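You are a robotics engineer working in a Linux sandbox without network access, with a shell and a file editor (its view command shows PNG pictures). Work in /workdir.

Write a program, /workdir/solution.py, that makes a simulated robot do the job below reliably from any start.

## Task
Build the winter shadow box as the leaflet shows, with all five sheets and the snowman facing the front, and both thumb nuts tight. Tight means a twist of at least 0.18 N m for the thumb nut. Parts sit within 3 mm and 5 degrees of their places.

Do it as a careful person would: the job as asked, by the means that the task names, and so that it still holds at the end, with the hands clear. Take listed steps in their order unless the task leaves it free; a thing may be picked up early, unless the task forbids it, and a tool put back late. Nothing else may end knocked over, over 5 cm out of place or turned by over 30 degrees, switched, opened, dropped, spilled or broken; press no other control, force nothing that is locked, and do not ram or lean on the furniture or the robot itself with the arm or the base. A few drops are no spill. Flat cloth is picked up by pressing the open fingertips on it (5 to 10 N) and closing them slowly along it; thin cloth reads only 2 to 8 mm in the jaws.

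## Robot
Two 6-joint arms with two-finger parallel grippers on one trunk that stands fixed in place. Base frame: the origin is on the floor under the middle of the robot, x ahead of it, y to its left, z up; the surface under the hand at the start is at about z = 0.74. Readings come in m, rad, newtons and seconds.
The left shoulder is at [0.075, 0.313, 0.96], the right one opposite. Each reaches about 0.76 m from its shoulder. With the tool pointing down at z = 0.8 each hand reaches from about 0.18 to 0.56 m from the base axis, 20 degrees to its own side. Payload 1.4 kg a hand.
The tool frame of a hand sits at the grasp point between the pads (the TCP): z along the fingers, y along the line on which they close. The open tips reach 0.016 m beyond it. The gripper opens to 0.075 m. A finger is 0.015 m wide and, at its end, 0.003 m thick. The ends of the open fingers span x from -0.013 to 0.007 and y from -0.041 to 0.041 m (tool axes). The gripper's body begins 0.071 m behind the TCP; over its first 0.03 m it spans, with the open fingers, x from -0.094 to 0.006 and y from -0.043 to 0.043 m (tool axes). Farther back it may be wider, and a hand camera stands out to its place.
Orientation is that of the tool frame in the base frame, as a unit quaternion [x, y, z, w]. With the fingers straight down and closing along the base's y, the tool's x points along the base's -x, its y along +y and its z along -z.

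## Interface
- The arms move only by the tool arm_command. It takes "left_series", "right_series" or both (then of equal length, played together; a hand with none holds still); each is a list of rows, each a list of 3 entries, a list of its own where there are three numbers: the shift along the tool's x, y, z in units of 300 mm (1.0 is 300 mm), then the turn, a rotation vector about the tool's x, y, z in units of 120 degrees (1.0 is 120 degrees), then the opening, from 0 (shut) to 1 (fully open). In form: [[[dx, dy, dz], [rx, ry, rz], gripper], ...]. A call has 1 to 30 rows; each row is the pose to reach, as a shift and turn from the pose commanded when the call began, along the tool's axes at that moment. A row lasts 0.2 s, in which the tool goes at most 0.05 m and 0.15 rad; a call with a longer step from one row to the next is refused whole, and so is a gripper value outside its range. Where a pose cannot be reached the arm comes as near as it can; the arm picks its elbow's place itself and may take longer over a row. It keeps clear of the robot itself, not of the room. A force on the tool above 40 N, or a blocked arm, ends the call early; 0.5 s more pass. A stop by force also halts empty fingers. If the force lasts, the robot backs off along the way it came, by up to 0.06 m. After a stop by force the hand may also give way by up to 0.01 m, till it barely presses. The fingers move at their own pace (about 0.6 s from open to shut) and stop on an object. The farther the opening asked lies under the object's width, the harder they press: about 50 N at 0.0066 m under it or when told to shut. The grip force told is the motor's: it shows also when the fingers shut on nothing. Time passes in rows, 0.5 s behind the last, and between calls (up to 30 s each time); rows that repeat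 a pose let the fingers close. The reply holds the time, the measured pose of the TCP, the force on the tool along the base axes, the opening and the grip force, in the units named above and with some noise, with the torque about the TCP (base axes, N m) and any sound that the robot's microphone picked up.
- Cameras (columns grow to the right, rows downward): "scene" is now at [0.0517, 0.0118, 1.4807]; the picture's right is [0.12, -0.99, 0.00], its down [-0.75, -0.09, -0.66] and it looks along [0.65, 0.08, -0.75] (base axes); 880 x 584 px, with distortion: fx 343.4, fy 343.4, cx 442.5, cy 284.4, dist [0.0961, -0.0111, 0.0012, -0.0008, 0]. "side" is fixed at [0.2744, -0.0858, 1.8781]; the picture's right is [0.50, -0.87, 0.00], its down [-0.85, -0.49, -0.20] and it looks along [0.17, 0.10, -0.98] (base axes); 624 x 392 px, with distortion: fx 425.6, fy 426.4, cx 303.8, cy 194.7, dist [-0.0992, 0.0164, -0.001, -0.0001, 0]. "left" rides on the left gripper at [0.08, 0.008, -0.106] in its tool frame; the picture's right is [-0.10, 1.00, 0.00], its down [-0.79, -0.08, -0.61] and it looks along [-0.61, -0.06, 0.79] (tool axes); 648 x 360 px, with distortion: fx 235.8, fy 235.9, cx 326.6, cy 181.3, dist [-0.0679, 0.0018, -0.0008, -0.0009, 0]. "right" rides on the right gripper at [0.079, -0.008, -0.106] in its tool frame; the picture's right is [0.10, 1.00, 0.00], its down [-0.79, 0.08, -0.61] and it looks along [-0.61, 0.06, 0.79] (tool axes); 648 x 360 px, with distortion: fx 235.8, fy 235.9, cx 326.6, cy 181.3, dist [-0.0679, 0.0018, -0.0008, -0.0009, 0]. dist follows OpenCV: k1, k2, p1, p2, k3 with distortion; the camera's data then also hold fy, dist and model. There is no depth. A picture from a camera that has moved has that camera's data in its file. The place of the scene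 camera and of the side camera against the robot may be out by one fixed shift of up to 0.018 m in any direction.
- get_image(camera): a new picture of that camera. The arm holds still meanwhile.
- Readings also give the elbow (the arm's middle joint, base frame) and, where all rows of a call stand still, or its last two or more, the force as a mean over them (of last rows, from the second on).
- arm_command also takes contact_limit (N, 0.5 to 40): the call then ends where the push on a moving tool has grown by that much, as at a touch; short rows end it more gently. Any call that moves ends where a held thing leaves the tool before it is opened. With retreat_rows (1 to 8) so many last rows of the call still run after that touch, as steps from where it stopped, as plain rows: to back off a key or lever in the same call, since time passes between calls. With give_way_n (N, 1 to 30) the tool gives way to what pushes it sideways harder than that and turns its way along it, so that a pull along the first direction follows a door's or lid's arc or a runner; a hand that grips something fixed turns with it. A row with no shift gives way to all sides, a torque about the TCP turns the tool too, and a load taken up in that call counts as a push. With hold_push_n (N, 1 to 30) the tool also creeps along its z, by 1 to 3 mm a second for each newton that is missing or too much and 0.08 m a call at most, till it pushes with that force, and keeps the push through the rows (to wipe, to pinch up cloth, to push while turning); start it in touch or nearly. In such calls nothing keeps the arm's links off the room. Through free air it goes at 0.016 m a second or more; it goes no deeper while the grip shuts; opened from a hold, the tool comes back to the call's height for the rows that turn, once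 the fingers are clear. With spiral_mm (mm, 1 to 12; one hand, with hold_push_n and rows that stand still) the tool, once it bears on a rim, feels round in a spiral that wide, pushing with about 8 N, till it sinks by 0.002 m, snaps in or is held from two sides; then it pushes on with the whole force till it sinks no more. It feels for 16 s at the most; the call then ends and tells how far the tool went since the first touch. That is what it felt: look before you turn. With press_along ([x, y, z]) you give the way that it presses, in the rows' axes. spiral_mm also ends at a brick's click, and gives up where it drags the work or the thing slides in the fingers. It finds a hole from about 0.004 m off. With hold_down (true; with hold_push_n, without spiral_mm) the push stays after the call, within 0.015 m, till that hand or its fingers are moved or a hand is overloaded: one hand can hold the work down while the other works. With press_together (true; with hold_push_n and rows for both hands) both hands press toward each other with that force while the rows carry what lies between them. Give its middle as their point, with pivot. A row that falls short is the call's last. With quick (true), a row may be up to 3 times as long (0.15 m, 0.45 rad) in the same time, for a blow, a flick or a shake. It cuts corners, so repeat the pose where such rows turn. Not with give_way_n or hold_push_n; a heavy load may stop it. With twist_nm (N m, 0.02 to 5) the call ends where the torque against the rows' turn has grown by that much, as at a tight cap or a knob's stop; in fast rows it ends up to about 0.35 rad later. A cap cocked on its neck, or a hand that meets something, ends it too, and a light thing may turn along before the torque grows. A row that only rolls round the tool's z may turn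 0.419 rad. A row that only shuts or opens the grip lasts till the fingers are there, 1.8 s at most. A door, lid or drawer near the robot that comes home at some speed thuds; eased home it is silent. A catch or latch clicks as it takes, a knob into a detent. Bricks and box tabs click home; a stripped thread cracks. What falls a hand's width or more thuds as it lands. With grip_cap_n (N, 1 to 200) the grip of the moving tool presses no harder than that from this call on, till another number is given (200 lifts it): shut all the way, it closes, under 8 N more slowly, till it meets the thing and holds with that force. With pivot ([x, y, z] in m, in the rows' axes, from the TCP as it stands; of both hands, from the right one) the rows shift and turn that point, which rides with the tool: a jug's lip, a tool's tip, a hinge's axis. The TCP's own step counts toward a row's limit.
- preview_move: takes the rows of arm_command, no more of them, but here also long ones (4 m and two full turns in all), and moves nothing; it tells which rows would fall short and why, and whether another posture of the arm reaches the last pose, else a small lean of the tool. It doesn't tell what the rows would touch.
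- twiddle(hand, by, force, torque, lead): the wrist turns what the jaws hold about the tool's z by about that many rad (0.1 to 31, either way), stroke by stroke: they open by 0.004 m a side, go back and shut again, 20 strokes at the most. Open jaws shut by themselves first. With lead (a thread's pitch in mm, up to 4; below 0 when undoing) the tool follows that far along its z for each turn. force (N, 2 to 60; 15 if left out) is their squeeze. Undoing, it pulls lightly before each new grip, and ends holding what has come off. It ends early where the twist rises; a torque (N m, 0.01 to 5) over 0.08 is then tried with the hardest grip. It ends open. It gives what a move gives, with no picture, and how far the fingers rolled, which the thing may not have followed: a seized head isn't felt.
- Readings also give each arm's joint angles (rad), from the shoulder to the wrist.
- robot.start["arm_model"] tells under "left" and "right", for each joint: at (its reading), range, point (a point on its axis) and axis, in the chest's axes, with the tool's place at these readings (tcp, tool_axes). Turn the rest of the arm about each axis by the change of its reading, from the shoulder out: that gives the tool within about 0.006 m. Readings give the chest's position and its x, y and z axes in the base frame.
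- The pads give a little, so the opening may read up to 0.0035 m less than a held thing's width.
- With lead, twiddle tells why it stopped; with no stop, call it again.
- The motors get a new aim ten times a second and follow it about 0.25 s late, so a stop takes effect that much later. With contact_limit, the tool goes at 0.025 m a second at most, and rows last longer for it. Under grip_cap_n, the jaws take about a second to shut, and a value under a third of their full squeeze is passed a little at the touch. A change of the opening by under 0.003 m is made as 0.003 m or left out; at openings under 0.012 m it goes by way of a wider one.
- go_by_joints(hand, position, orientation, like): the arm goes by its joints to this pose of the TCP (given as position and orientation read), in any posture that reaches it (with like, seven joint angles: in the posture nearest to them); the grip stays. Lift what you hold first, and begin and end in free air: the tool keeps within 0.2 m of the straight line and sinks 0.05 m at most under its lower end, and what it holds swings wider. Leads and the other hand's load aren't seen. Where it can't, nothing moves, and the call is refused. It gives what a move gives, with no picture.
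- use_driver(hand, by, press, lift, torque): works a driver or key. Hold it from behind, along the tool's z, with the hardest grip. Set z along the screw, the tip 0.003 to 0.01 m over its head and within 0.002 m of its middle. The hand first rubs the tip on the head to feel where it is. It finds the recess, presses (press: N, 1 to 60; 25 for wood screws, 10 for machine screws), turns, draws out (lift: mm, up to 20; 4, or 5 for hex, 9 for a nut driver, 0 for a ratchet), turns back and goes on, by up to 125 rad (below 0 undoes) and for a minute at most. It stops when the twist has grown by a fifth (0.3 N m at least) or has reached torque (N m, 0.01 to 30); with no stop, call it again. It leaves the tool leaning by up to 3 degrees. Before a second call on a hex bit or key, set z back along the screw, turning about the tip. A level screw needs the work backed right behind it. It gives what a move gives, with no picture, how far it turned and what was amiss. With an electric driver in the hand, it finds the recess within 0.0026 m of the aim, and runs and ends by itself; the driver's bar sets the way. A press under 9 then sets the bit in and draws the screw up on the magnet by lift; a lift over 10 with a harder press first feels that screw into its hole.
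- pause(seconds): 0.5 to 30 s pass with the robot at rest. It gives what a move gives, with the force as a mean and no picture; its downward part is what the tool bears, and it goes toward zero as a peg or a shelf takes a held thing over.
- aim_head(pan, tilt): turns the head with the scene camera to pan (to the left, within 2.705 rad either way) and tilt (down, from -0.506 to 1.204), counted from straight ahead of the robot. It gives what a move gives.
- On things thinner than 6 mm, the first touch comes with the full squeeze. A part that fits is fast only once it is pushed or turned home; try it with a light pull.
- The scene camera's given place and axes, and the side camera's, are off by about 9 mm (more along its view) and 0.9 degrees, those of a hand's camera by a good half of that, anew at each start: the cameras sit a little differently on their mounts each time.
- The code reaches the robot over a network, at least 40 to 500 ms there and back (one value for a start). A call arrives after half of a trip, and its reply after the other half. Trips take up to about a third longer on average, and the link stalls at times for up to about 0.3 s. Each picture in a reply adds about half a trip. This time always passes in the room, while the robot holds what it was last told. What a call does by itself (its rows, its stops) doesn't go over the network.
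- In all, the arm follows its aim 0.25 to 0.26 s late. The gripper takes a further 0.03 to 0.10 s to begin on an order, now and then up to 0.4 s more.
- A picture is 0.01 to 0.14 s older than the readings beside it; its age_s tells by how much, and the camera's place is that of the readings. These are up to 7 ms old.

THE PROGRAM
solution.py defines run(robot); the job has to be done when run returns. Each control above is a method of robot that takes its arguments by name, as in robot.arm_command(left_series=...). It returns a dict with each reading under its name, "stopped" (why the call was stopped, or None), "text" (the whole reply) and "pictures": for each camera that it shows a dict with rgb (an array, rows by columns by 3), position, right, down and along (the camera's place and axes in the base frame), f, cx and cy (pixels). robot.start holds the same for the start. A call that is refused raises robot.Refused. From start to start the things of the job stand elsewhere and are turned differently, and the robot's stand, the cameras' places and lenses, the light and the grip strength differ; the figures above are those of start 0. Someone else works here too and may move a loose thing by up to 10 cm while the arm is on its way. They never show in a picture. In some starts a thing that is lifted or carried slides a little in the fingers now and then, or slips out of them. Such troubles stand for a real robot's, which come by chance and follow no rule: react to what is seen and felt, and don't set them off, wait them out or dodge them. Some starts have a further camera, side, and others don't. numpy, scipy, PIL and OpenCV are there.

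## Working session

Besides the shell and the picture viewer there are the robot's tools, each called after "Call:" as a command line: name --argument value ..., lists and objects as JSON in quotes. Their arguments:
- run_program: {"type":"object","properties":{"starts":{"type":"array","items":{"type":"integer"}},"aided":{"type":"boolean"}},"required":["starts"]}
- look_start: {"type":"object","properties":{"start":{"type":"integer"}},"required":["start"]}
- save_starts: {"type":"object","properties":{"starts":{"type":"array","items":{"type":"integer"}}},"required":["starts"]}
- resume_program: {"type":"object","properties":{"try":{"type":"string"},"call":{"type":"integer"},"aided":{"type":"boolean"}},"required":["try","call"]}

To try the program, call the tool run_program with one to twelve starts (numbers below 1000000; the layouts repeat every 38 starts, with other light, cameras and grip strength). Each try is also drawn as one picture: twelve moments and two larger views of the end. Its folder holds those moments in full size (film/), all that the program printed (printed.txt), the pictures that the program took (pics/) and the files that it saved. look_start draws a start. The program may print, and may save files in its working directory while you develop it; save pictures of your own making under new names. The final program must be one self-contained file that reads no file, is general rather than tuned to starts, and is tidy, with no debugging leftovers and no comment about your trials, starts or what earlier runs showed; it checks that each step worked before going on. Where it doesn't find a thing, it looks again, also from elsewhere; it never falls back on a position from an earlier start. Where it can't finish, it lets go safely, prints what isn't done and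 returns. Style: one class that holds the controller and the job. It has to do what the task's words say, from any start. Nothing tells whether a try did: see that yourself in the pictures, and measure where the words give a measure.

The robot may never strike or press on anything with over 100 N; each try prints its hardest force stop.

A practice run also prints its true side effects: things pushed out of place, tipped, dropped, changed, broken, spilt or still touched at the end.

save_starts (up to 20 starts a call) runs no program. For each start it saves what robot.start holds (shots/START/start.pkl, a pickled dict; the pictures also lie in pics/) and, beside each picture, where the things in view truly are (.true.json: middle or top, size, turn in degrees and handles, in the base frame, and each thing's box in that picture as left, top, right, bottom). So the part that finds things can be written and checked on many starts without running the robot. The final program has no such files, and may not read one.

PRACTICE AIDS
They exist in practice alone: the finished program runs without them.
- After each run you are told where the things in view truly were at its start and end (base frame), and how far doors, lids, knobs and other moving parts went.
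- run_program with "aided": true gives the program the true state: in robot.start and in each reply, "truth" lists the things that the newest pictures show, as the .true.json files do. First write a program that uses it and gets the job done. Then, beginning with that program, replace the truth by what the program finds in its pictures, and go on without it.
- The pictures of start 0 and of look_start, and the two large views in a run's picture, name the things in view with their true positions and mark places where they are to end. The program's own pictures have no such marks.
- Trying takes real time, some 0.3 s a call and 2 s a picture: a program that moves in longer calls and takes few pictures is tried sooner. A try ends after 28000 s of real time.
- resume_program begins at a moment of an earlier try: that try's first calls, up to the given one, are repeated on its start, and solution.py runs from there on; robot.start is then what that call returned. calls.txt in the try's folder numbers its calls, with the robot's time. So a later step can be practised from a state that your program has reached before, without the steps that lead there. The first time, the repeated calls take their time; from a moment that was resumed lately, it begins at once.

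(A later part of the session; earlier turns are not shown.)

View /workdir/v/a.png

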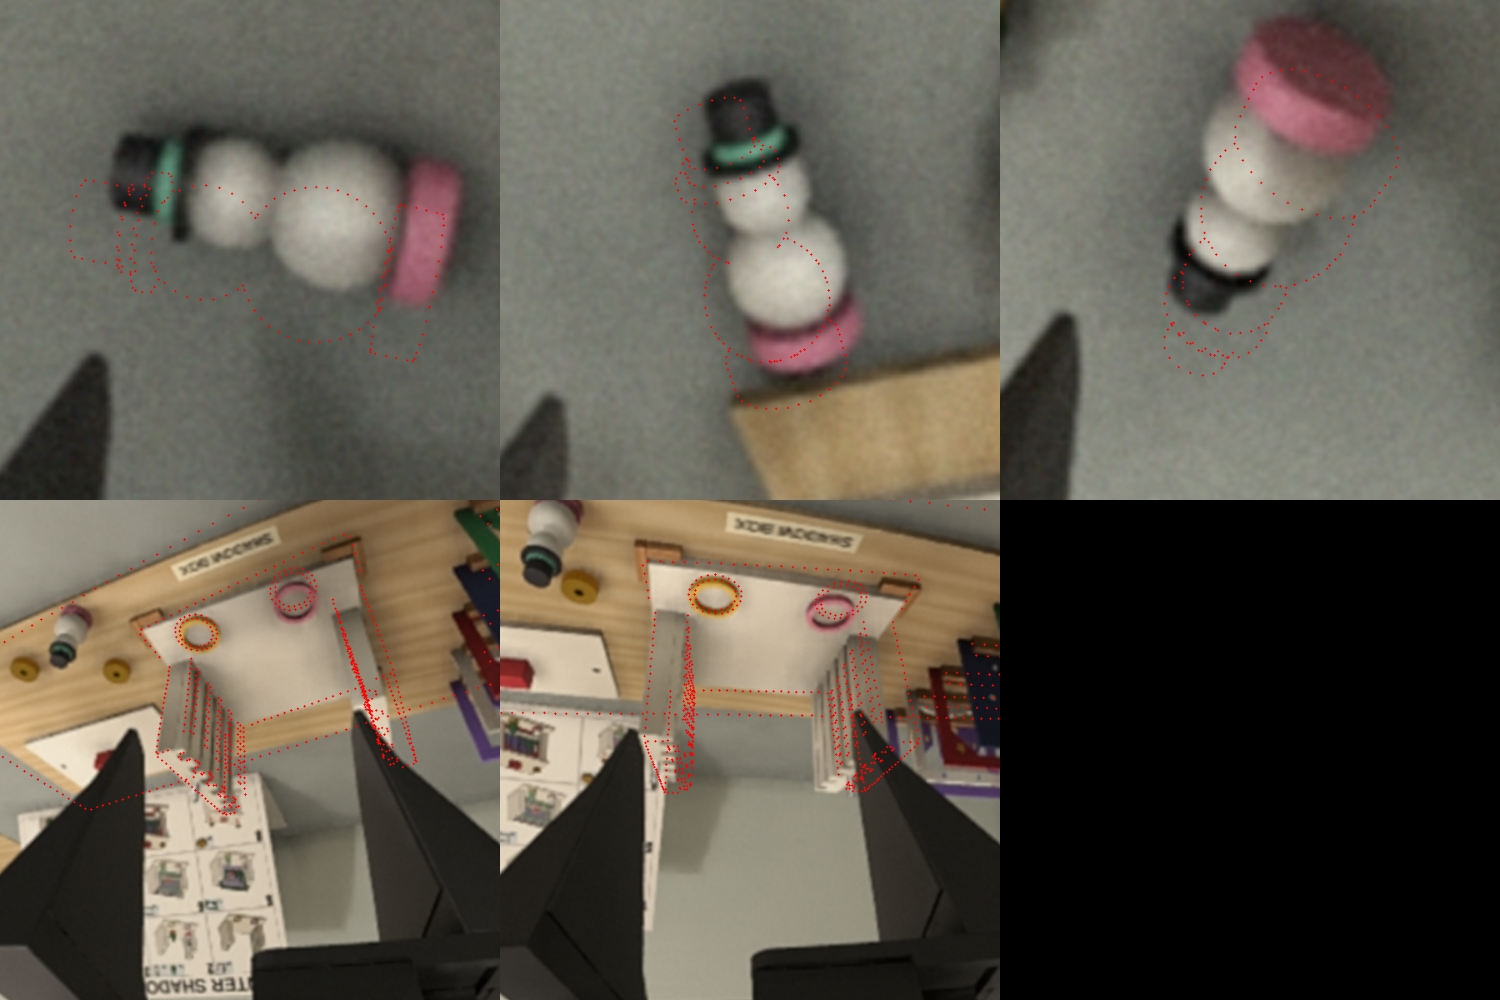

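```bash
cd /workdir && for s in 7 25 23 2 34; do echo "--- $s"; cut -c1-150 runs/035_start$s/printed.txt | awk '/=== prepared/{exit} /sight/'; done; cat > t49.py <<'E'
from lib import *
for s,c in ((7,30),(25,30),(2,32),(34,30),(23,30)):
    import glob
    f=sorted(glob.glob(f'runs/035_start{s}/state_*.pkl'),key=lambda f:int(f.split('_')[-1][:-4]))[0]
    b=from_state(f'035_start{s}',int(f.split('_')[-1][:-4])); np.set_printoptions(precision=1)
    print(s,b.state[48:]*1000)
    for h in SIDE: print(' ',h,*[(r*1000).round(0) for r in b.errors(h)[[0,2,3]]])
E
python3 t49.py
```

```text
--- 7
[4 p0] DBG sight scene 0.07 0.82 758 [  0.   -0.   16.3   0.2 -13.9   0. ]
[6 p1] [8 p2] DBG sight left 0.15 0.88 492 [ -6.2  -7.    0.9 -33.  -24.4  15.6]
[10 p3] DBG sight left 0.15 0.88 561 [-0.5 -1.3 -1.1 -2.7 -1.2 -5. ]
[12 p4] DBG sight left 0.0 0.72 464 [-1.8 -0.3 -0.  -6.1  3.4 -2.1]
DBG sight left 0.03 0.8 616 [-2.1 -0.1  0.1 -3.7  6.6  2. ]
[14 p5] DBG sight left 0.0 0.91 464 [-0.1 -0.3 -0.1 -4.7  1.6 -2.1]
[16 p6] DBG sight left 0.0 0.87 467 [ 0.3 -0.4 -0.  -0.5 -0.6 -1.9]
[19 p7] [21 p8] DBG sight right 0.15 0.84 532 [  1.4  20.1  10.3  54.9 -29.4 -20. ]
[23 p9] DBG sight right 0.15 0.84 554 [  9.7  10.1  11.   13.8 -18.2   3.4]
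[25 p10] DBG sight right 0.0 0.69 474 [-1.1 -0.3  3.   0.5 -8.8 -7.2]
DBG sight right 0.03 0.79 599 [-1.3 -0.1  3.1  1.4 -8.1 -2.3]
[27 p11] DBG sight right 0.0 0.58 496 [-3.3 -3.9  1.5 -5.6  3.9 -5.3]
DBG sight right 0.03 0.85 614 [-4.1 -4.2 -6.9 -7.  12.2 -0.9]
[29 p12] DBG sight right 0.0 0.42 490 [ -1.5  -1.1  -0.8  -4.9   8.3 -20.9]
DBG sight right 0.03 0.86 577 [ -7.2  -5.4 -10.4 -20.   21.4  -0.6]
--- 25
[4 p0] DBG sight scene 0.07 0.79 857 [-0.   0.   3.1 -0.8 -9.9  0.1]
[6 p1] [8 p2] DBG sight left 0.15 0.86 490 [  0.1   0.8   4.9 -15.2 -52.6   5.2]
[10 p3] DBG sight left 0.15 0.89 546 [-2.2 -0.7 -0.   0.6  4.8 -4.2]
[12 p4] DBG sight left 0.0 0.68 461 [-0.3 -1.2  2.2 -6.5 -6.4 -2.2]
DBG sight left 0.03 0.8 588 [-0.9 -1.   2.5 -3.6 -2.7  3.5]
[14 p5] DBG sight left 0.0 0.9 457 [-0.  -0.4 -1.2 -5.6  2.4 -4.5]
[16 p6] DBG sight left 0.0 0.85 492 [-0.1 -0.5 -0.3  2.2  3.3 -2.5]
[19 p7] [21 p8] DBG sight right 0.15 0.88 510 [ 1.7 10.7 -5.4 19.6 17.1  2. ]
[23 p9] DBG sight right 0.15 0.9 549 [-1.3  2.8 -0.3  2.9  0.1  0.6]
[25 p10] DBG sight right 0.0 0.71 442 [-1.9 -0.7 -0.9 -5.   1.2 -7.5]
DBG sight right 0.03 0.75 562 [-2.2 -0.4 -0.7  0.7  5.2  0.4]
[27 p11] DBG sight right 0.0 0.93 441 [0.1 0.3 0.  0.8 1.  0.5]
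[29 p12] DBG sight right 0.0 0.91 481 [ 0.   0.3 -0.3 -0.7 -1.4 -0.4]
--- 23
[4 p0] DBG sight scene 0.07 0.82 856 [-0.  -0.   9.  -3.5 -3.9 -0. ]
[6 p1] [8 p2] DBG sight left 0.15 0.84 506 [ 10.3   0.1  -1.7   7.8 -16.5 -12.4]
[10 p3] DBG sight left 0.15 0.91 543 [-2.3 -0.4 -1.9  0.9  6.1 -0.3]
[12 p4] DBG sight left 0.0 0.74 499 [ 0.4  0.7 -0.5 -0.3 -2.2 -3.6]
[14 p5] DBG sight left 0.0 0.94 457 [-0.2  0.3  0.5  0.8  1.3 -1. ]
[16 p6] DBG sight left 0.0 0.89 488 [ 0.   0.3  0.3  1.  -0.8 -0.1]
[19 p7] [21 p8] DBG sight right 0.15 0.79 525 [-2.4  9.8 -6.6  8.9 17.9 49.5]
[23 p9] DBG sight right 0.15 0.84 565 [-0.1  1.2 -0.6 -1.3 -3.4  0.4]
[25 p10] DBG sight right 0.0 0.63 490 [ 0.6 -0.7  0.1 -5.5  0.4 -8.8]
DBG sight right 0.03 0.7 612 [ 0.3 -0.3  0.3 -0.7  3.4  0.6]
[27 p11] DBG sight right 0.0 0.85 463 [-0.3 -0.4 -0.8 -0.1  3.4 -3.5]
[29 p12] DBG sight right 0.0 0.82 476 [-1.  -0.5 -0.8 -3.2  0.5 -0.2]
[31 p13] DBG sight right 0.0 0.78 423 [ 0.4 -0.7  0.1 -7.5  2.8 -6.2]
--- 2
[4 p0] DBG sight scene 0.07 0.79 857 [-0.  -0.   1.7  0.4  0.1  0. ]
[6 p1] [8 p2] DBG sight left 0.15 0.84 505 [  1.2  -8.2   6.7 -41.8 -52.6  21.5]
[10 p3] DBG sight left 0.15 0.88 539 [-1.7 -0.3 -0.1 -0.5  1.8 -1.4]
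[12 p4] DBG sight left 0.0 0.71 466 [-1.9 -0.3  0.5 -7.1 -2.6 -5.6]
DBG sight left 0.03 0.8 595 [-2.2  0.   0.6 -2.3  1.   2.8]
[14 p5] DBG sight left 0.0 0.91 480 [0.3 0.5 0.3 0.7 0.7 0.7]
[16 p6] DBG sight left 0.0 0.88 483 [-0.8  0.2 -0.4  1.   2.4 -0.9]
[19 p7] [21 p8] DBG sight right 0.15 0.86 574 [  2.   10.9  -5.9  30.6  22.2 -26.1]
[23 p9] DBG sight right 0.15 0.89 561 [-1.8  0.6 -1.3 -5.8  2.3  0.7]
[25 p10] DBG sight right 0.0 0.69 467 [ 0.1 -0.1  0.9 -0.3 -3.2 -8.4]
DBG sight right 0.03 0.73 593 [-0.1  0.4  0.9  5.   0.2  2. ]
[27 p11] DBG sight right 0.0 0.93 486 [ 0.7  0.1  2.1  0.1 -2.1 -1.1]
[29 p12] DBG sight right 0.0 0.87 490 [-0.5 -0.4 -0.7 -2.4  0.9 -0.8]
[31 p13] DBG sight right 0.0 0.79 545 [-0.2 -0.3 -1.9 -4.4  1.1 -2.9]
--- 34
[4 p0] DBG sight scene 0.07 0.79 857 [ -0.   -0.   31.6 -14.8 -17.7  -0.1]
[6 p1] [8 p2] DBG sight left 0.15 0.86 496 [ -4.4  -6.8  -2.6 -30.   -8.5  25.1]
[10 p3] DBG sight left 0.15 0.9 547 [-0.7  0.   2.3  3.3 -1.9 -2.8]
[12 p4] DBG sight left 0.0 0.66 445 [  2.1  -0.6   0.9   5.9 -35.6  -4.1]
DBG sight left 0.03 0.84 587 [ -0.9  -2.8   3.7 -16.1  -9.3  -0.7]
[14 p5] DBG sight left 0.0 0.93 445 [-1.7  0.3 -2.1  0.9  3.8 -2. ]
[16 p6] DBG sight left 0.0 0.89 484 [ 0.7 -0.2  1.   0.1 -3.6 -0.9]
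[19 p7] [21 p8] DBG sight right 0.15 0.84 557 [-1.3  9.1 -4.6 -4.8 -3.8 75.7]
[23 p9] DBG sight right 0.15 0.89 578 [-0.8  0.  -0.5 -0.7 -4.8 -0.2]
[25 p10] DBG sight right 0.0 0.58 484 [  3.5  -0.6  -2.4 -10.1 -39.3 -16.7]
DBG sight right 0.03 0.72 627 [ 1.9 -0.3  1.1 -6.9  0.9 -3.2]
[27 p11] DBG sight right 0.0 0.89 423 [ 0.4  0.   0.5 -2.  -1.2 -3. ]
[29 p12] DBG sight right 0.0 0.86 481 [-0.2  0.1 -0.4  0.  -1.7 -1.5]
[31 p13] DBG sight right 0.0 0.8 403 [ 1.1 -0.9  1.5 -5.7 -3.7 -3.1]
7 [508.8 134.7   7.1]
  left [-0.  3. -6. 44.  7. -0.] [  5.  -5.  -0.  16. -16.   2.] [ 0.  0.  2. -1. -5.  4.]
  right [-17.  -0. -62. 114.  34. -39.] [  3.   4. -18.  26.  21.   6.] [-1. -3.  3. 10. 15.  7.]
25 [511.6  32.8  -6.6]
  left [ -3.  -7.  -7.  61. -28.  -6.] [11. -3. -4.  8. -5.  5.] [-3. -0.  1.  7.  5.  7.]
  right [-1.  3. -5.  2. 18. -4.] [-5. -2.  3. -7. -9. -2.] [-5.  6. -1.  3.  9. 12.]
2 [508.9 -16.1  -3.7]
  left [ -0.  -0. -11.  72.  -9. -13.] [10. -1. -2.  5. -3.  1.] [ 4.  1.  4.  6. -1.  1.]
  right [  2.  -3.  -4.  13.  11. -27.] [ -3.  -3.  -1. -10. -16.   2.] [-5. -4. -8. -2. -4. -3.]
34 [563.6 -10.    6. ]
  left [ -8.  -2.  -5.  35.   7. -36.] [ 3. -2.  2.  1. -1.  4.] [-0.  3. -3. -6.  1.  3.]
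  right [-0. -0. -1.  0. -9. 61.] [  0.  -1.   7. -15.  -1.  -7.] [ 6. -3.  6.  1. -6. -6.]
23 [513.4 -65.   -6.9]
  left [ -4.  -4.  -9.  12. -25.   1.] [-0. -1.  1.  7. -2.  8.] [-0. -3.  7.  5.  9.  4.]
  right [-2.  1. -4. -2. 19. 30.] [-3.  0.  3. -0. -6. -5.] [ 6. -1.  8.  4.  0. -0.]
```

```bash
cd /workdir && cat > t50.py <<'E'
from lib import *
import sys
run=sys.argv[1]
for k in eval(sys.argv[2]):
    b,v=from_pic(run,k); h=v.camera; np.set_printoptions(precision=2)
    fit=fit_box(v,b.box,b.solids(),0.15)
    seen=inv(v.pose)@fit.pose
    B=pose((.513,float(sys.argv[3]),.74)); cam=B@inv(seen)
    raw=b.read_tool(h)@b.arms[h].eye
    d=untwist(cam@inv(raw)); 
    print(k,h,round(fit.match,2),'q',b.arms[h].q,'play',b.arms[h].play,'cam-raw',((cam[:3,3]-raw[:3,3])*1000).round(1),(d[3:]*1000).round(0),'F',b.reading[h+'_ft_force'], 'age',v.__dict__.get('age'))
E
python3 t50.py 035_start7 "[8,9,10,11,12,14]" 0.138; python3 t50.py 034_start7 "[8,9,10,11,12]" 0.138;  grep -h "sight right" runs/034_start7/printed.txt | head -12 | cut -c1-120
```

```text
8 right 0.84 q [0.96 0.71 1.03 1.   1.82 0.56] play [ 1.  1. -1. -1.  1.  1.] cam-raw [ 10.  -10.8  -4.9] [-61.  44.  15.] F [-2.6, -6.0, -1.3] age None
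9 right 0.84 q [ 0.74  0.97  0.47  1.38  1.48 -0.27] play [-1.  1.  1. -1. -1. -1.] cam-raw [  3.5 -11.6  -9.6] [-64.  71.  18.] F [-1.3, -1.4, -2.7] age None
10 right 0.78 q [1.01 0.83 0.94 0.94 1.92 0.75] play [ 1.  1.  1. -1.  1.  1.] cam-raw [ 11.3 -11.6  -7.8] [-64.  46.  13.] F [4.2, 6.3, 0.3] age None
11 right 0.86 q [0.86 0.94 0.53 1.28 1.63 0.24] play [-1.  1. -1.  1. -1. -1.] cam-raw [  6.2 -10.8  -3.9] [-54.  46.  18.] F [-5.2, -5.3, -4.4] age None
12 right 0.86 q [ 0.76  0.92  0.63  1.18  1.46 -0.27] play [-1. -1.  1. -1. -1. -1.] cam-raw [ 7.  -9.1 -5.7] [-51.  50.  18.] F [4.9, 6.1, 1.2] age None
14 right 0.66 q [0.86 0.75 1.55 0.23 2.09 0.72] play [-1.  1. -1. -1. -1. -1.] cam-raw [  9.1  -5.6 -10. ] [-66.  46.   7.] F [-3.5, -3.1, 0.5] age None
8 right 0.77 q [0.96 0.7  1.03 1.   1.83 0.56] play [ 1.  1. -1. -1.  1.  1.] cam-raw [10.  -9.1 -2.7] [-66.  48.  10.] F [-2.2, -4.8, -2.8] age None
9 right 0.82 q [ 0.74  0.93  0.49  1.37  1.48 -0.28] play [-1.  1. -1.  1. -1. -1.] cam-raw [  5.1 -10.1  -4.3] [-46.  49.  16.] F [-5.0, -3.2, -1.8] age None
10 right 0.63 q [1.17 1.21 0.34 1.3  2.27 1.28] play [ 1.   1.  -1.   0.9  1.   1. ] cam-raw [ 11.6 -18.5 -11.6] [-71.  39.  15.] F [-1.7, -3.4, -0.2] age None
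11 right 0.86 q [0.86 0.94 0.58 1.25 1.65 0.26] play [-1. -1.  1. -1. -1. -1.] cam-raw [ 6.6 -9.3 -4.7] [-57.  50.  18.] F [4.0, 4.9, 0.4] age None
12 right 0.88 q [ 0.76  0.94  0.62  1.19  1.48 -0.25] play [-1. -1.  1. -1. -1. -1.] cam-raw [ 6.9 -9.8 -4.1] [-47.  47.  17.] F [1.5, 0.8, 2.6] age None
[19 p7] [21 p8] DBG sight right 0.15 0.77 533 [  2.5  21.4   9.8  59.9 -33.5 -11.2]
[23 p9] DBG sight right 0.15 0.82 579 [  0.3   2.4  -0.9 -11.6  10.3   0.4]
[25 p10] DBG sight right 0.0 0.61 491 [ -0.4   1.2   2.4 -10.5   0.6 -15.4]
DBG sight right 0.03 0.63 619 [-0.   1.6  2.1 -6.9  1.6 -6.4]
[27 p11] DBG sight right 0.0 0.88 487 [ 0.5 -0.7 -0.  -1.3 -0.2 -3.4]
[29 p12] DBG sight right 0.0 0.87 490 [-1.2 -0.2 -2.9 -3.9  2.1 -0. ]
[31 p13] DBG sight right 0.0 0.7 450 [ 0.4 -0.1  1.5 -1.1 -1.8  1.1]
DBG sight right 0.03 0.77 559 [ 0.3 -0.3  1.6 -2.8 -0.4 -2.6]
[39 p15] DBG sight right 0.0 0.81 297 [ 2.3  0.3 -1.  -3.2 -1.5 -3. ]
[67 p18] DBG sight right 0.15 0.86 661 [-1.4  0.1 -0.7  3.1  0.5 -1.7]
[69 p19] DBG sight right 0.15 0.88 522 [ 0.1  1.7  1.1  1.5 -1.6  1.4]
[74 p21] DBG sight right 0.0 0.0 0 [0. 0. 0. 0. 0. 0.]
```

```bash
cd /workdir && ls runs/035_start7/pics | head -30 | tr '\n' ' '; sed -n 18,32p runs/035_start7/calls.txt | cut -c1-200; cat > t51.py <<'E'
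from lib import *
import sys,json,re,glob
run=sys.argv[1]
for c,k in re.findall(r'\[(\d+) p(\d+)\]',open(f'runs/{run}/printed.txt').read())[:int(sys.argv[2])]:
    b,v=from_pic(run,int(k)); h=v.camera
    if h=='scene': continue
    fs=sorted(glob.glob(f'runs/{run}/pics/*_{h}.json')+glob.glob(f'runs/{run}/pics/*_scene.json')+glob.glob(f'runs/{run}/pics/*_{OTHER[h]}.json'))
    fs=[f for f in fs if not f.split('/')[-1].startswith('000')]
    p=json.load(open(fs[int(k)])); p['rgb']=v.rgb; raw=b.read_tool(h)@b.arms[h].eye
    print(c,k,h,fs[int(k)].split('/')[-1],(untwist(inv(raw)@make_view(p).pose)*1000).round(1),p.get('age_s'))
E
python3 t51.py 035_start7 16
```

```text
000_left.json 000_left.png 000_right.json 000_right.png 000_scene.json 000_scene.png 000_side.json 000_side.png 005_scene.json 005_scene.png 007_left.json 007_left.png 010_left.json 010_left.png 012_left.json 012_left.png 015_left.json 015_left.png 017_left.json 017_left.png 020_left.json 020_left.png 024_right.json 024_right.png 027_right.json 027_right.png 029_right.json 029_right.png 032_right.json 032_right.png 18 34.0 s arm_command
19 34.1 s get_image
20 39.9 s arm_command
21 40.0 s get_image
22 43.4 s arm_command
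23 43.5 s get_image
24 47.2 s arm_command
25 47.3 s get_image
26 49.9 s arm_command
27 50.0 s get_image
28 52.6 s arm_command
29 52.7 s get_image
30 58.7 s arm_command
31 59.7 s arm_command
32 65.0 s arm_command
6 1 left 007_left.json [ 0.9  0.   0.1  1.2 -2.8 -0.6] 0.047
8 2 left 010_left.json [ 0.2 -0.3 -0.2 -1.7 -0.8  1.3] 0.031
10 3 left 012_left.json [ 0.5 -0.3  0.  -2.1 -3.5 -1. ] 0.045
12 4 left 015_left.json [ 0.9  0.1  0.1 -1.8 -1.8 -0. ] 0.031
14 5 left 017_left.json [ 0.5 -0.2  0.1 -1.1 -2.9  0.8] 0.035
16 6 left 020_left.json [-0.1 -0.1 -0.2 -0.9 -2.2  0.5] 0.053
19 7 right 024_right.json [ 0.2  1.   0.2  1.7 -0.7 -0.5] 0.044
21 8 right 027_right.json [ 0.3  0.5 -0.2  0.9 -1.5 -2.4] 0.022
23 9 right 029_right.json [ 1.  -1.2 -0.6  4.4  1.8 -0.6] 0.04
25 10 right 032_right.json [ 0.9  0.9 -0.2 -1.2 -2.5  2.3] 0.037
27 11 right 034_right.json [  0.6   4.6  -2.2 -14.6   0.7   0.7] 0.038
29 12 right 037_right.json [ 1.   0.  -0.7  1.6 -1.5 -1.3] 0.036
33 13 left 043_left.json [ 0.4 -0.3 -0.3 -1.6 -1.   1.1] 0.047
37 14 right 048_right.json [ 0.5  0.5  0.1  1.  -1.5 -1. ] 0.025
60 15 left 077_left.json [ 0.7 -0.2 -0.3 -0.7 -3.1  1.4] 0.036
```

```bash
cd /workdir && cat runs/035_start7/pics/034_right.json; cat > t52.py <<'E'
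import pickle,glob
for f in sorted(glob.glob('runs/00*/rec.pkl'))[:8]:
    try:
        r=pickle.load(open(f,'rb'))
        if isinstance(r,tuple) and len(r)==3:
            x=r[1][0]; print(f,type(x), [ (type(y), list(y.keys()) if isinstance(y,dict) else '') for y in x] if isinstance(x,(tuple,list)) else list(x.keys()))
    except Exception as e: print(f,e)
E
python3 t52.py | cut -c1-900; grep -l "get_image" runs/00*/solution.py | head
```

```text
{"position": [0.316, 0.0214, 1.0321], "right": [-0.651, 0.7591, -0.003], "down": [0.3615, 0.3134, 0.8781], "along": [0.6675, 0.5705, -0.4784], "f": 235.8, "cx": 326.6, "cy": 181.3, "fy": 235.9, "dist": [-0.0679, 0.0018, -0.0008, -0.0009, 0], "model": "radial", "age_s": 0.038}runs/007_start0/rec.pkl <class 'tuple'> [(<class 'str'>, ''), (<class 'str'>, ''), (<class 'dict'>, ['stopped', 'text', 'taken', 'truth', 'pictures']), (<class 'dict'>, ['stopped', 'text', 'clock', 'left_position', 'left_orientation', 'left_ft_force', 'left_ft_torque', 'left_opening', 'left_gripper_force', 'left_joint angles', 'left_elbow', 'right_position', 'right_orientation', 'right_ft_force', 'right_ft_torque', 'right_opening', 'right_gripper_force', 'right_joint angles', 'right_elbow', "left joints allow a turn about the tool's z of", "right joints allow a turn about the tool's z of", 'chest position', 'chest axes', 'head pan, tilt', 'truth', 'pictures'])]
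runs/008_start19/rec.pkl <class 'tuple'> [(<class 'str'>, ''), (<class 'str'>, ''), (<class 'dict'>, ['stopped', 'text', 'taken', 'truth', 'pictures']), (<class 'dict'>, ['stopped', 'text', 'clock', 'left_position', 'left_orientation', 'left_ft_force', 'left_mean force', 'left_ft_torque', 'left_opening', 'left_gripper_force', 'left_joint angles', 'left_elbow', 'right_position', 'right_orientation', 'right_ft_force', 'right_mean force', 'right_ft_torque', 'right_opening', 'right_gripper_force', 'right_joint angles', 'right_elbow', "left joints allow a turn about the tool's z of", 'chest position', 'chest axes', 'head pan, tilt', 'truth', 'pictures'])]
runs/008_start2/rec.pkl <class 'tuple'> [(<class 'str'>, ''), (<class 'str'>, ''), (<class 'dict'>, ['stopped', 'text', 'taken', 'truth', 'pictures']), (<class 'dict'>, ['stopped', 'text', 'clock', 'left_position', 'left_orientation', 'left_ft_force', 'left_mean force', 'left_ft_torque', 'left_opening', 'left_gripper_force', 'left_joint angles', 'left_elbow', 'right_position', 'right_orientation', 'right_ft_force', 'right_mean force', 'right_ft_torque', 'right_opening', 'right_gripper_force', 'right_joint angles', 'right_elbow', "left joints allow a turn about the tool's z of", 'chest position', 'chest axes', 'head pan, tilt', 'truth', 'pictures'])]
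runs/003_start0/solution.py
runs/004_start0/solution.py
runs/005_start0/solution.py
runs/006_start0/solution.py
runs/007_start0/solution.py
runs/008_start19/solution.py
runs/008_start2/solution.py
runs/009_start19/solution.py
runs/009_start7/solution.py
```

```bash
cd /workdir && cat > t51.py <<'E'
from lib import *
import sys,json,re,glob
run=sys.argv[1]; s=int(run.split('start')[1]); C=load_class(); b0=C(SimpleNamespace(start=start(s)))
eye={h:inv(forward(h,b0.arms[h].q))@make_view(start(s)['pictures'][h]).pose for h in SIDE}
print([(untwist(inv(eye[h])@b0.arms[h].eye)*1000).round(1) for h in SIDE])
fs=[f for f in sorted(glob.glob(f'runs/{run}/pics/*.json')) if not f.split('/')[-1].startswith('000') and 'true' not in f]
views=pickle.load(open(f'runs/{run}/rec.pkl','rb'))[0]; out=[]
for k,(h,png,d,tr,st) in enumerate(views):
    if h=='scene': continue
    arm=pickle.loads(st)['arms'][h]
    p=json.load(open(fs[k])); p['rgb']=np.zeros((2,2,3),np.uint8); T=make_view(p).pose@inv(eye[h])
    dq=inverse(h,T)-arm.q; dp=apply(T,PINCH)-apply(forward(h,arm.q),PINCH); out.append(np.r_[dp,dq]*1000)
    if len(sys.argv)>2 and k<int(sys.argv[2]): print(k,h,(dp*1000).round(1),(dq*1000).round(1))
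out=np.array(out); print(len(out),'mean',out.mean(0).round(2),'\nstd',out.std(0).round(2),'\n|dp| pct',np.percentile(np.linalg.norm(out[:,:3],axis=1),[50,75,90,97,100]).round(2))
E
python3 t51.py 035_start25 50;  python3 t51.py 035_start7
```

```text
[array([ 0.2,  0. ,  0.1,  0. , -1. , -0.3]), array([ 0.1, -0.4, -0.1, -1.5, -0.2,  0.1])]
[array([-0.2,  0. , -0.1,  0.2,  1. , -0.3]), array([-0.2, -0.3, -0.2, -0.9,  0.9,  0.1])]Traceback (most recent call last):
  File "/workdir/t51.py", line 12, in <module>
    dq=inverse(h,T)-arm.q; dp=apply(T,PINCH)-apply(forward(h,arm.q),PINCH); out.append(np.r_[dp,dq]*1000)
                                      ^^^^^
NameError: name 'PINCH' is not defined. Did you mean: 'PERCH'?
Traceback (most recent call last):
  File "/workdir/t51.py", line 12, in <module>
    dq=inverse(h,T)-arm.q; dp=apply(T,PINCH)-apply(forward(h,arm.q),PINCH); out.append(np.r_[dp,dq]*1000)
                                      ^^^^^
NameError: name 'PINCH' is not defined. Did you mean: 'PERCH'?
```

```bash
cd /workdir && sed -i 's/^run=sys.argv\[1\];/PINCH=np.array([-1,0,9])*MM; run=sys.argv[1];/' t51.py; python3 t51.py 035_start25 45;  python3 t51.py 035_start7
```

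```text
[array([ 0.2,  0. ,  0.1,  0. , -1. , -0.3]), array([ 0.1, -0.4, -0.1, -1.5, -0.2,  0.1])]
1 left [-0.1  0.2 -0.2] [-0.7  0.2  0.5 -0.3  0.1 -1.4]
2 left [0.2 0.2 0.1] [-0.3 -1.   1.1 -1.2  1.2 -0.3]
3 left [ 0.7 -0.   0.5] [-1.1  0.2 -2.  -0.4 -1.3 -2. ]
4 left [0.  0.4 0. ] [-0.7 -2.3  3.6 -2.6 -0.1  0.9]
5 left [-0.2  0.1  0.2] [-0.3 -1.3  1.7 -0.5 -1.4 -2.5]
6 left [ 0.9 -0.1  0.6] [-1.4  1.2 -4.6  0.4 -2.5 -2.7]
7 right [-0.2 -0.1 -0.1] [-0.7 -0.9  1.4 -1.   0.3 -0.9]
8 right [ 0.3  0.2 -0. ] [-0.3  1.9 -3.   1.1 -0.4 -0.6]
9 right [ 0.6  0.7 -0. ] [ -0.2   6.8 -11.4   6.6  -2.1  -1.6]
10 right [-0.  -0.2 -0. ] [-0.1 -1.6  3.  -1.9  0.2 -0.3]
11 right [ 0.2  0.1 -0.5] [-0.5  3.3 -3.9  2.6 -1.3 -1.6]
12 right [-0.1  0.5 -0.5] [ 0.5  4.8 -6.1  4.8 -1.7 -2. ]
13 right [ 0.   0.1 -0.1] [ 0.3 -0.9  1.9 -2.5 -0.1 -0.2]
14 right [ 0.1  0.6 -0.4] [ 3.2  3.4 -3.2  2.6  2.8  3. ]
15 right [0.7 0.8 0.1] [ 3.5  2.7 -4.8  3.4  2.3  3.5]
16 right [-0.2  0.6 -0.1] [ 3.1  2.1 -2.7  3.6  2.6  3.4]
17 right [-0.4  0.1 -0.3] [ 0.3 -1.5  3.7 -3.   0.1 -0.3]
18 right [ 0.4 -0.1  0. ] [ 0.  -0.3  0.2 -1.8  0.2 -2.8]
19 right [-0.4  0.1 -0.3] [ 0.5 -0.4  1.9 -1.   0.5 -0.3]
20 right [-0.1  0.   0.1] [ 1.4 -0.5  1.4 -2.1  2.2 -1.3]
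21 right [-0.1  0.2  0.3] [ 1.4 -1.2  1.7 -2.   1.8 -0.8]
22 right [-0.3  0.1  0.3] [ 0.7 -1.9  1.8 -0.6  0.6 -1.3]
23 right [-0.8  0.6 -0.3] [ 2.2 -6.1  9.8 -9.7  4.4  3.6]
24 right [0.1 0.  0.1] [ 0.8  0.  -0.3  0.1  1.7  0.1]
25 right [ 0.5  0.3 -0. ] [ 0.   1.4 -1.5 -0.6 -0.9  0.1]
26 right [-0.1 -0.1 -0. ] [-0.3  0.5 -0.5  1.  -0.   0.2]
27 right [ 0.   0.1 -0. ] [ 0.4  0.2 -0.2 -0.1 -0.2 -0.7]
28 right [-0.1 -0.2 -0.1] [-0.7  0.1  0.4  0.  -0.3  0.1]
29 right [-0.7  0.2  0.1] [ 1.1 -3.3  5.7 -2.8  1.6  0.5]
30 right [0.4 0.2 0. ] [ 0.4  0.9 -1.5 -0.  -0.2 -2.1]
31 right [0.1 0.3 0.4] [ 0.7 -0.6 -0.5  0.4  0.3  0.4]
32 right [0.1 0.1 0.4] [ 1.  -1.2  2.1 -3.5  2.1 -0.8]
33 right [-0.3  0.1  0.6] [ 0.7 -2.8  2.8 -2.1  0.4 -2.5]
34 right [-0.4  0.2  0.1] [ 1.2 -0.8  1.6 -1.1  1.  -2. ]
35 right [ 0.2  0.8 -0.1] [ 1.6  4.9 -9.   9.5  0.3  3.9]
36 right [-0.2  0.  -0.1] [ 0.4  0.9 -1.1  1.6  0.5  0.2]
37 left [-0.2  0.1 -0.1] [-0.4 -0.7  1.8 -1.5 -0.8  0.5]
38 right [0.3 0.1 0.1] [-0.   0.3 -0.5 -0.8  0.2 -2. ]
39 left [0.5 0.4 0.6] [-1.7 -0.8 -1.1  0.6 -0.8 -2. ]
40 left [ 0.8 -0.1  0.5] [-1.4 -0.2 -1.9 -0.4 -1.8 -4. ]
41 right [ 0.3  0.1 -0.4] [-0.5  1.9 -1.4 -0.1 -0.8 -0.4]
42 right [ 0.5  0.5 -0.4] [-0.6  5.9 -8.3  4.2 -1.5 -1. ]
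44 right [ 0.   0.  -0.1] [-0.1  0.5  0.  -0.5 -0.4  0.2]
113 mean [ 0.25  0.11  0.07  0.16  0.85 -1.55  0.28 -0.59 -0.25] 
std [0.44 0.39 0.34 1.38 2.39 3.63 2.73 1.77 1.63] 
|dp| pct [0.6  0.9  1.13 1.33 1.54]
[array([-0.2,  0. , -0.1,  0.2,  1. , -0.3]), array([-0.2, -0.3, -0.2, -0.9,  0.9,  0.1])]
31 mean [-0.32 -0.04  0.4   0.12 -3.18  4.16 -1.87  0.12 -0.89] 
std [0.61 0.44 1.21 0.9  4.22 9.24 3.89 0.98 1.05] 
|dp| pct [0.56 1.2  1.35 2.9  6.88]
```

```bash
cd /workdir && cat > t53.py <<'E'
from lib import *
def fb(view, box, solids, span, scheds):
    outline = np.vstack([box_outline(apply(inv(box), view.pose[:3, 3]), None), BOARD_OUTLINE])
    shifts = swings(view, moved(box, outline), solids, span)
    own = moved_solids(inv(box), solids)
    return max((fit_pose([view], lambda eye: outline, shift @ box, [0.02] * 3 + [0.08] * 3, own=own, reaches=r) for shift in shifts for r in scheds), key=lambda fit: fit.match)
for k in range(2,9):
    b,v=from_pic('035_start9',k); S=b.solids(); out=[]
    t=time.time()
    f=fb(v,b.box,S,.15,((6,4,3,2,2),(3,3,2,2))); out.append(f.match)
    g=fb(v,b.box,S,.15,((12,9,7,5,4,3,2,2),)); out.append(g.match)
    g=fb(v,b.box,S,.15,((6,6,5,5,4,4,3,3,2,2),)); out.append(g.match)
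    for _ in range(3):
        f2=fb(v,f.pose,moved_solids(f.pose@inv(b.box),S),.03,((6,4,3,2,2),(3,3,2,2))); out.append(f2.match); f=max((f,f2),key=lambda f:f.match)
    print(k,np.round(out,2),(untwist(inv(b.box)@f.pose)*1000).round(0),round(time.time()-t,1))
E
python3 t53.py
```

```text
2 [0.6 0.8 0.8 0.8 0.8 0.8] [ 12.  -8.  -9.  24.  31. -90.] 1.7
3 [0.5 0.9 0.9 0.9 0.9 0.9] [ 12.  -9.  -7.  14.  19. -90.] 1.7
4 [0.6 0.6 0.6 0.6 0.8 0.8] [ 16.  -4.  -8.  48.  40. -81.] 1.8
5 [0.5 0.9 0.9 0.9 0.9 0.9] [ 14.  -7.  -8.  25.  24. -86.] 1.7
6 [0.7 0.9 0.9 0.9 0.9 0.9] [ 11.  -9.  -9.  17.  20. -91.] 1.7
7 [0.5 0.8 0.6 0.5 0.5 0.5] [ 10.  -4.   8.  68. -62. -74.] 1.7
8 [0.5 0.9 0.9 0.5 0.9 0.9] [ 14.  -7. -10.  30.  16. -86.] 1.7
```

```bash
cd /workdir && python3 st.py 035_start2 39 && cat > b4.py <<'E'

def body(b):
    np.set_printoptions(precision=1)
    def watch(tag, hand):
        q0, p0 = b.arms[hand].q.copy(), apply(b.tool(hand), PINCH)
        out = []
        for s in (0.5, 0.5, 1, 3):
            b.note(b.robot.pause(seconds=s)); out.append((apply(b.tool(hand), PINCH) - p0) * 1000)
        print(tag, *out, (b.arms[hand].q - q0) * 1000)
    T = b.wall_grips()['right']
    watch('first', 'right')
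    b.straight('right', T); watch('straight', 'right')
    for hand in SIDE: b.grip(hand, 0.0, 40)
    before = {hand: b.tool(hand) for hand in SIDE}; shift = WORK_X - b.box[0, 3]
    b.haul(before, {hand: shifted(T, dx=shift) for hand, T in before.items()}, 2.0)
    for hand in SIDE: b.grip(hand, 0.052)
    for name, d in (('up', (0, 0, .01)), ('out', (0, .005, 0)), ('in', (0, -.002, 0)), ('back', (-.01, 0, 0)), ('fwd', (.01, 0, 0)), ('down', (0, 0, -.01))):
        S = b.arms['left'].sent; st = S[:3, :3].T @ np.array(d)
        print(name, b.robot.preview_move(left_series=[[list(st * k / .3), [0, 0, 0], .7] for k in (1, 2, 3)])['text'][:300])
    paths = {}
    for hand, s in SIDE.items():
        here = b.tool(hand)
        away = pose(apply(here, PINCH) + [-0.035, 0.006 * s, 0.015], rx(-s * 6 * DEG) @ rz(-s * 10 * DEG) @ here[:3, :3]) @ pose(-PINCH)
        paths[hand] = [b.solve(hand, T) for T in between(here, away, 1, 0.04)]
    print(b.drive(paths), [len(p) for p in paths.values()])
    watch('away', 'left')
    b.find_board_again(shifted(b.box, shift))
    for hand, s in SIDE.items():
        for yaw, el in ((20, 50), (60, 60), (-10, 35)):
            b.look_at(hand, apply(b.box, (-0.01, 0, 0.05)), -s * yaw * DEG, el * DEG, 0.3); watch('travel', hand)
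            b.straight(hand, shifted(b.tool(hand), dz=-0.03), 0.006); watch('down', hand)
        b.park(hand)
E
python3 mk.py b4.py 035_start2 39
```

```text
saved 39 15
```

Call:
resume_program --try "035_start2" --call 39 --aided true

```text
start 2: the program ran to its end; ended at 331 s after 122 calls; force stops 0; side effects: none; picture: runs/036_start2/film.png
truly, at the start (base frame, m): night sky sheet middle [0.482, 0.223, 0.799], turned -90.0 degrees; village sheet middle [0.617, 0.223, 0.799], turned -90.0 degrees; fir wood sheet middle [0.437, 0.223, 0.799], turned -90.0 degrees; snowdrift sheet middle [0.572, 0.223, 0.799], turned -90.0 degrees; front arch sheet middle [0.527, 0.223, 0.799], turned -90.0 degrees; shadow box roof middle [0.61, -0.267, 0.764], turned 77.0 degrees; wooden snowman figure middle [0.413, -0.155, 0.778], turned 6.0 degrees; wooden fir figure middle [0.486, -0.223, 0.779], turned -143.0 degrees; thumb nut middle [0.472, -0.152, 0.755], turned 90.0 degrees; thumb nut middle [0.437, -0.212, 0.755], turned 90.0 degrees; shadow box frame middle [0.513, -0.012, 0.815], turned -90.0 degrees; shadow box board middle [0.527, -0.012, 0.751], turned -90.0 degrees
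truly, at the end (base frame, m): night sky sheet middle [0.361, 0.224, 0.799], turned -90.0 degrees; village sheet middle [0.496, 0.223, 0.799], turned -90.0 degrees; fir wood sheet middle [0.316, 0.224, 0.799], turned -90.0 degrees; snowdrift sheet middle [0.451, 0.223, 0.799], turned -90.0 degrees; front arch sheet middle [0.406, 0.223, 0.799], turned -90.0 degrees; shadow box roof middle [0.494, -0.266, 0.764], turned 77.0 degrees; wooden snowman figure middle [0.294, -0.154, 0.778], turned 6.0 degrees; wooden fir figure middle [0.368, -0.222, 0.779], turned -142.0 degrees; thumb nut middle [0.353, -0.151, 0.755], turned 90.0 degrees; thumb nut middle [0.319, -0.211, 0.755], turned 90.0 degrees
reach, approached as far as the arm can: row 2 (row 2: the arm would meet the other arm; short by 0.005 m and 0.017 rad)']
up left hand would fall short: row 1, 2, 3 (row 1: the arm would meet the other arm; short by 0.006 m and 0.0 rad; another posture of the arm reaches the last pose)
out every row is in reach
in left hand would fall short: row 3 (row 3: the arm would meet the other arm; short by 0.005 m and 0.0 rad; no clear posture reaches the last pose from here; it does with the tool turned by [-0.192, -0.017, -0.192] rad about the base axes)
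back every row is in reach
fwd left hand would fall short: row 1, 2, 3 (row 1: the arm would meet the other arm; short by 0.009 m and 0.0 rad; another posture of the arm reaches the last pose)
down every row is in reach
True [6, 6]
away [-0. -0. -0.] [-0. -0. -0.] [-0. -0. -0.] [-0.2  0.1 -0. ] [-0.8 -0.6  0.4  1.  -0.5 -0. ]
[85 p0] DBG sight left 0.15 0.83 630 [ 1.2  1.1 -0.3 -0.3 -3.  -0.4]
[87 p1] DBG sight left 0.15 0.86 509 [ 0.6 -1.2  1.6 -4.9 -4.3 -0.4]
[90 p2] DBG sight right 0.15 0.83 678 [-0.2  0.7 -0.5  2.3 -0.5 -2.8]
[92 p3] DBG sight right 0.15 0.9 532 [-0.6 -0.3  0.3 -1.2 -0.8 -2.4]
[95 p4] travel [ 0.2 -0.2 -0.1] [ 0.2 -0.2 -0. ] [ 0.2 -0.5  0. ] [ 0.3 -1.   0.2] [ 1.7  1.7 -2.9 -0.4  2.1  3.1]
down [ 0.2 -0.5 -0.1] [ 0.1 -0.4 -0.2] [-0.2 -0.3 -0.5] [-0.4 -0.2 -0.9] [ 1.3  1.   2.1 -2.6  0.5  0.9]
[106 p5] travel [0.1 0.1 0.2] [0.2 0.1 0.2] [0.4 0.1 0.3] [ 0.3 -0.4  0.2] [-1.6  1.3 -3.1  1.2 -4.9 -5.9]
down [ 0.   0.1 -0.4] [ 0.   0.1 -0.4] [-0.1  0.  -0.5] [-0.1  0.2 -1. ] [-0.1  2.8  0.3  0.2  0.4 -0.1]
[117 p6] travel [ 0.2 -0.4 -0.2] [ 0.2 -0.3 -0.3] [ 0.1 -0.2 -0.4] [-0.2 -0.2 -0.4] [ 0.9 -2.3  3.1 -3.7  0.8  0.8]
down [ 0.1 -0.2 -0.6] [-0.1 -0.2 -0.7] [-0.2 -0.1 -0.8] [-0.5  0.1 -1.3] [ 1.1  2.6  1.5 -1.7  0.1 -0.2]
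[129 p7] travel [1.2 1.5 0.2] [1.3 1.6 0.3] [1.4 1.7 0.3] [1.6 2.  0.6] [ 0.7  0.3 -2.1 -7.5  1.3  2.2]
down [ 0.1  0.1 -0.1] [-0.  -0.  -0.2] [-0.2 -0.2 -0.6] [-0.4 -0.3 -0.9] [ 0.6  1.2  2.1 -0.6  0.5  0.2]
[140 p8] travel [ 0.3 -0.4  0.1] [ 0.4 -0.4  0.1] [ 0.5 -0.4  0.2] [ 0.9 -0.3  0.4] [-2.8  1.1 -3.3  1.4 -2.2 -5.4]
down [ 0.1  0.1 -0.2] [ 0.   0.  -0.4] [-0.2  0.1 -0.5] [-0.4 -0.  -0.8] [ 0.2  0.8  2.9 -2.  -1.3  0.1]
[151 p9] travel [ 0.3 -0.1  0.2] [ 0.2 -0.1  0.2] [ 0.1 -0.2  0.2] [-0.2 -0.1  0.4] [ 2.1 -1.9  1.8 -0.4  4.1  2. ]
down [-0.1 -0.  -0.4] [-0.3 -0.2 -0.7] [-0.5 -0.4 -0.9] [-0.9 -0.6 -1.3] [ 1.6  0.6  4.4 -1.9  0.6  1.4]

=== end call 161 clock 330.8 cpu 3
```

```bash
cd /workdir && head -12 runs/036_start2/printed.txt | cut -c1-250; cat runs/036_start2/calls.txt | sed -n 38,75p | tr '\n' ';'
```

```text
first [ 0.4  0.2 -0.2] [ 0.1  0.2 -0.4] [-0.1  0.2 -0.5] [-0.5  0.3 -1. ] [ 1.7  1.9  1.9 -3.1  1.8  1.8]
straight [0.4 0.2 0.2] [0.6 0.1 0.3] [0.8 0.1 0.4] [1.3 0.2 0.5] [-1.2  1.4 -3.9  0.  -0.8 -1.2]
DBG haul 4 [[-1.3, 1.1, 1.3], [-0.4, -1.2, 1.7]] [[-3.9, 0.2, -2.0], [-3.9, -0.2, -2.0]]
DBG haul 8 [[0.4, 1.7, 1.1], [0.2, -0.6, 1.9]] [[-4.2, 0.5, -2.0], [-4.0, -0.5, -2.0]]
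DBG haul 11 [[1.7, 1.0, 1.0], [1.4, -1.0, 2.0]] [[-4.1, 0.8, -2.0], [-3.8, -0.6, -2.0]]
DBG stop None ['left hand out of reach, approached as far as the arm can: row 2 (row 2: the arm would meet the other arm; short by 0.005 m and 0.017 rad)']
up left hand would fall short: row 1, 2, 3 (row 1: the arm would meet the other arm; short by 0.006 m and 0.0 rad; another posture of the arm reaches the last pose)
out every row is in reach
in left hand would fall short: row 3 (row 3: the arm would meet the other arm; short by 0.005 m and 0.0 rad; no clear posture reaches the last pose from here; it does with the tool turned by [-0.192, -0.017, -0.192] rad about the base axes)
back every row is in reach
fwd left hand would fall short: row 1, 2, 3 (row 1: the arm would meet the other arm; short by 0.009 m and 0.0 rad; another posture of the arm reaches the last pose)
down every row is in reach
38 84.2 s arm_command;39 84.5 s get_image;40 85.9 s pause;41 87.1 s pause;42 88.9 s pause;43 92.7 s pause;44 94.4 s arm_command;45 95.7 s pause;46 97.0 s pause;47 98.9 s pause;48 102.7 s pause;49 104.7 s arm_command;50 106.8 s arm_command;51 108.0 s arm_command;52 109.2 s arm_command;53 110.4 s arm_command;54 111.6 s arm_command;55 112.8 s arm_command;56 114.0 s arm_command;57 115.2 s arm_command;58 116.5 s arm_command;59 117.8 s arm_command;60 119.1 s arm_command;61 120.2 s arm_command;62 121.5 s arm_command;63 122.8 s go_by_joints;64 124.0 s arm_command;65 125.4 s arm_command;66 125.7 s preview_move;67 125.9 s preview_move;68 126.3 s preview_move;69 126.7 s preview_move;70 127.0 s preview_move;71 127.3 s preview_move;72 129.3 s arm_command;73 130.3 s go_by_joints;74 131.6 s pause;75 132.9 s pause;
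```

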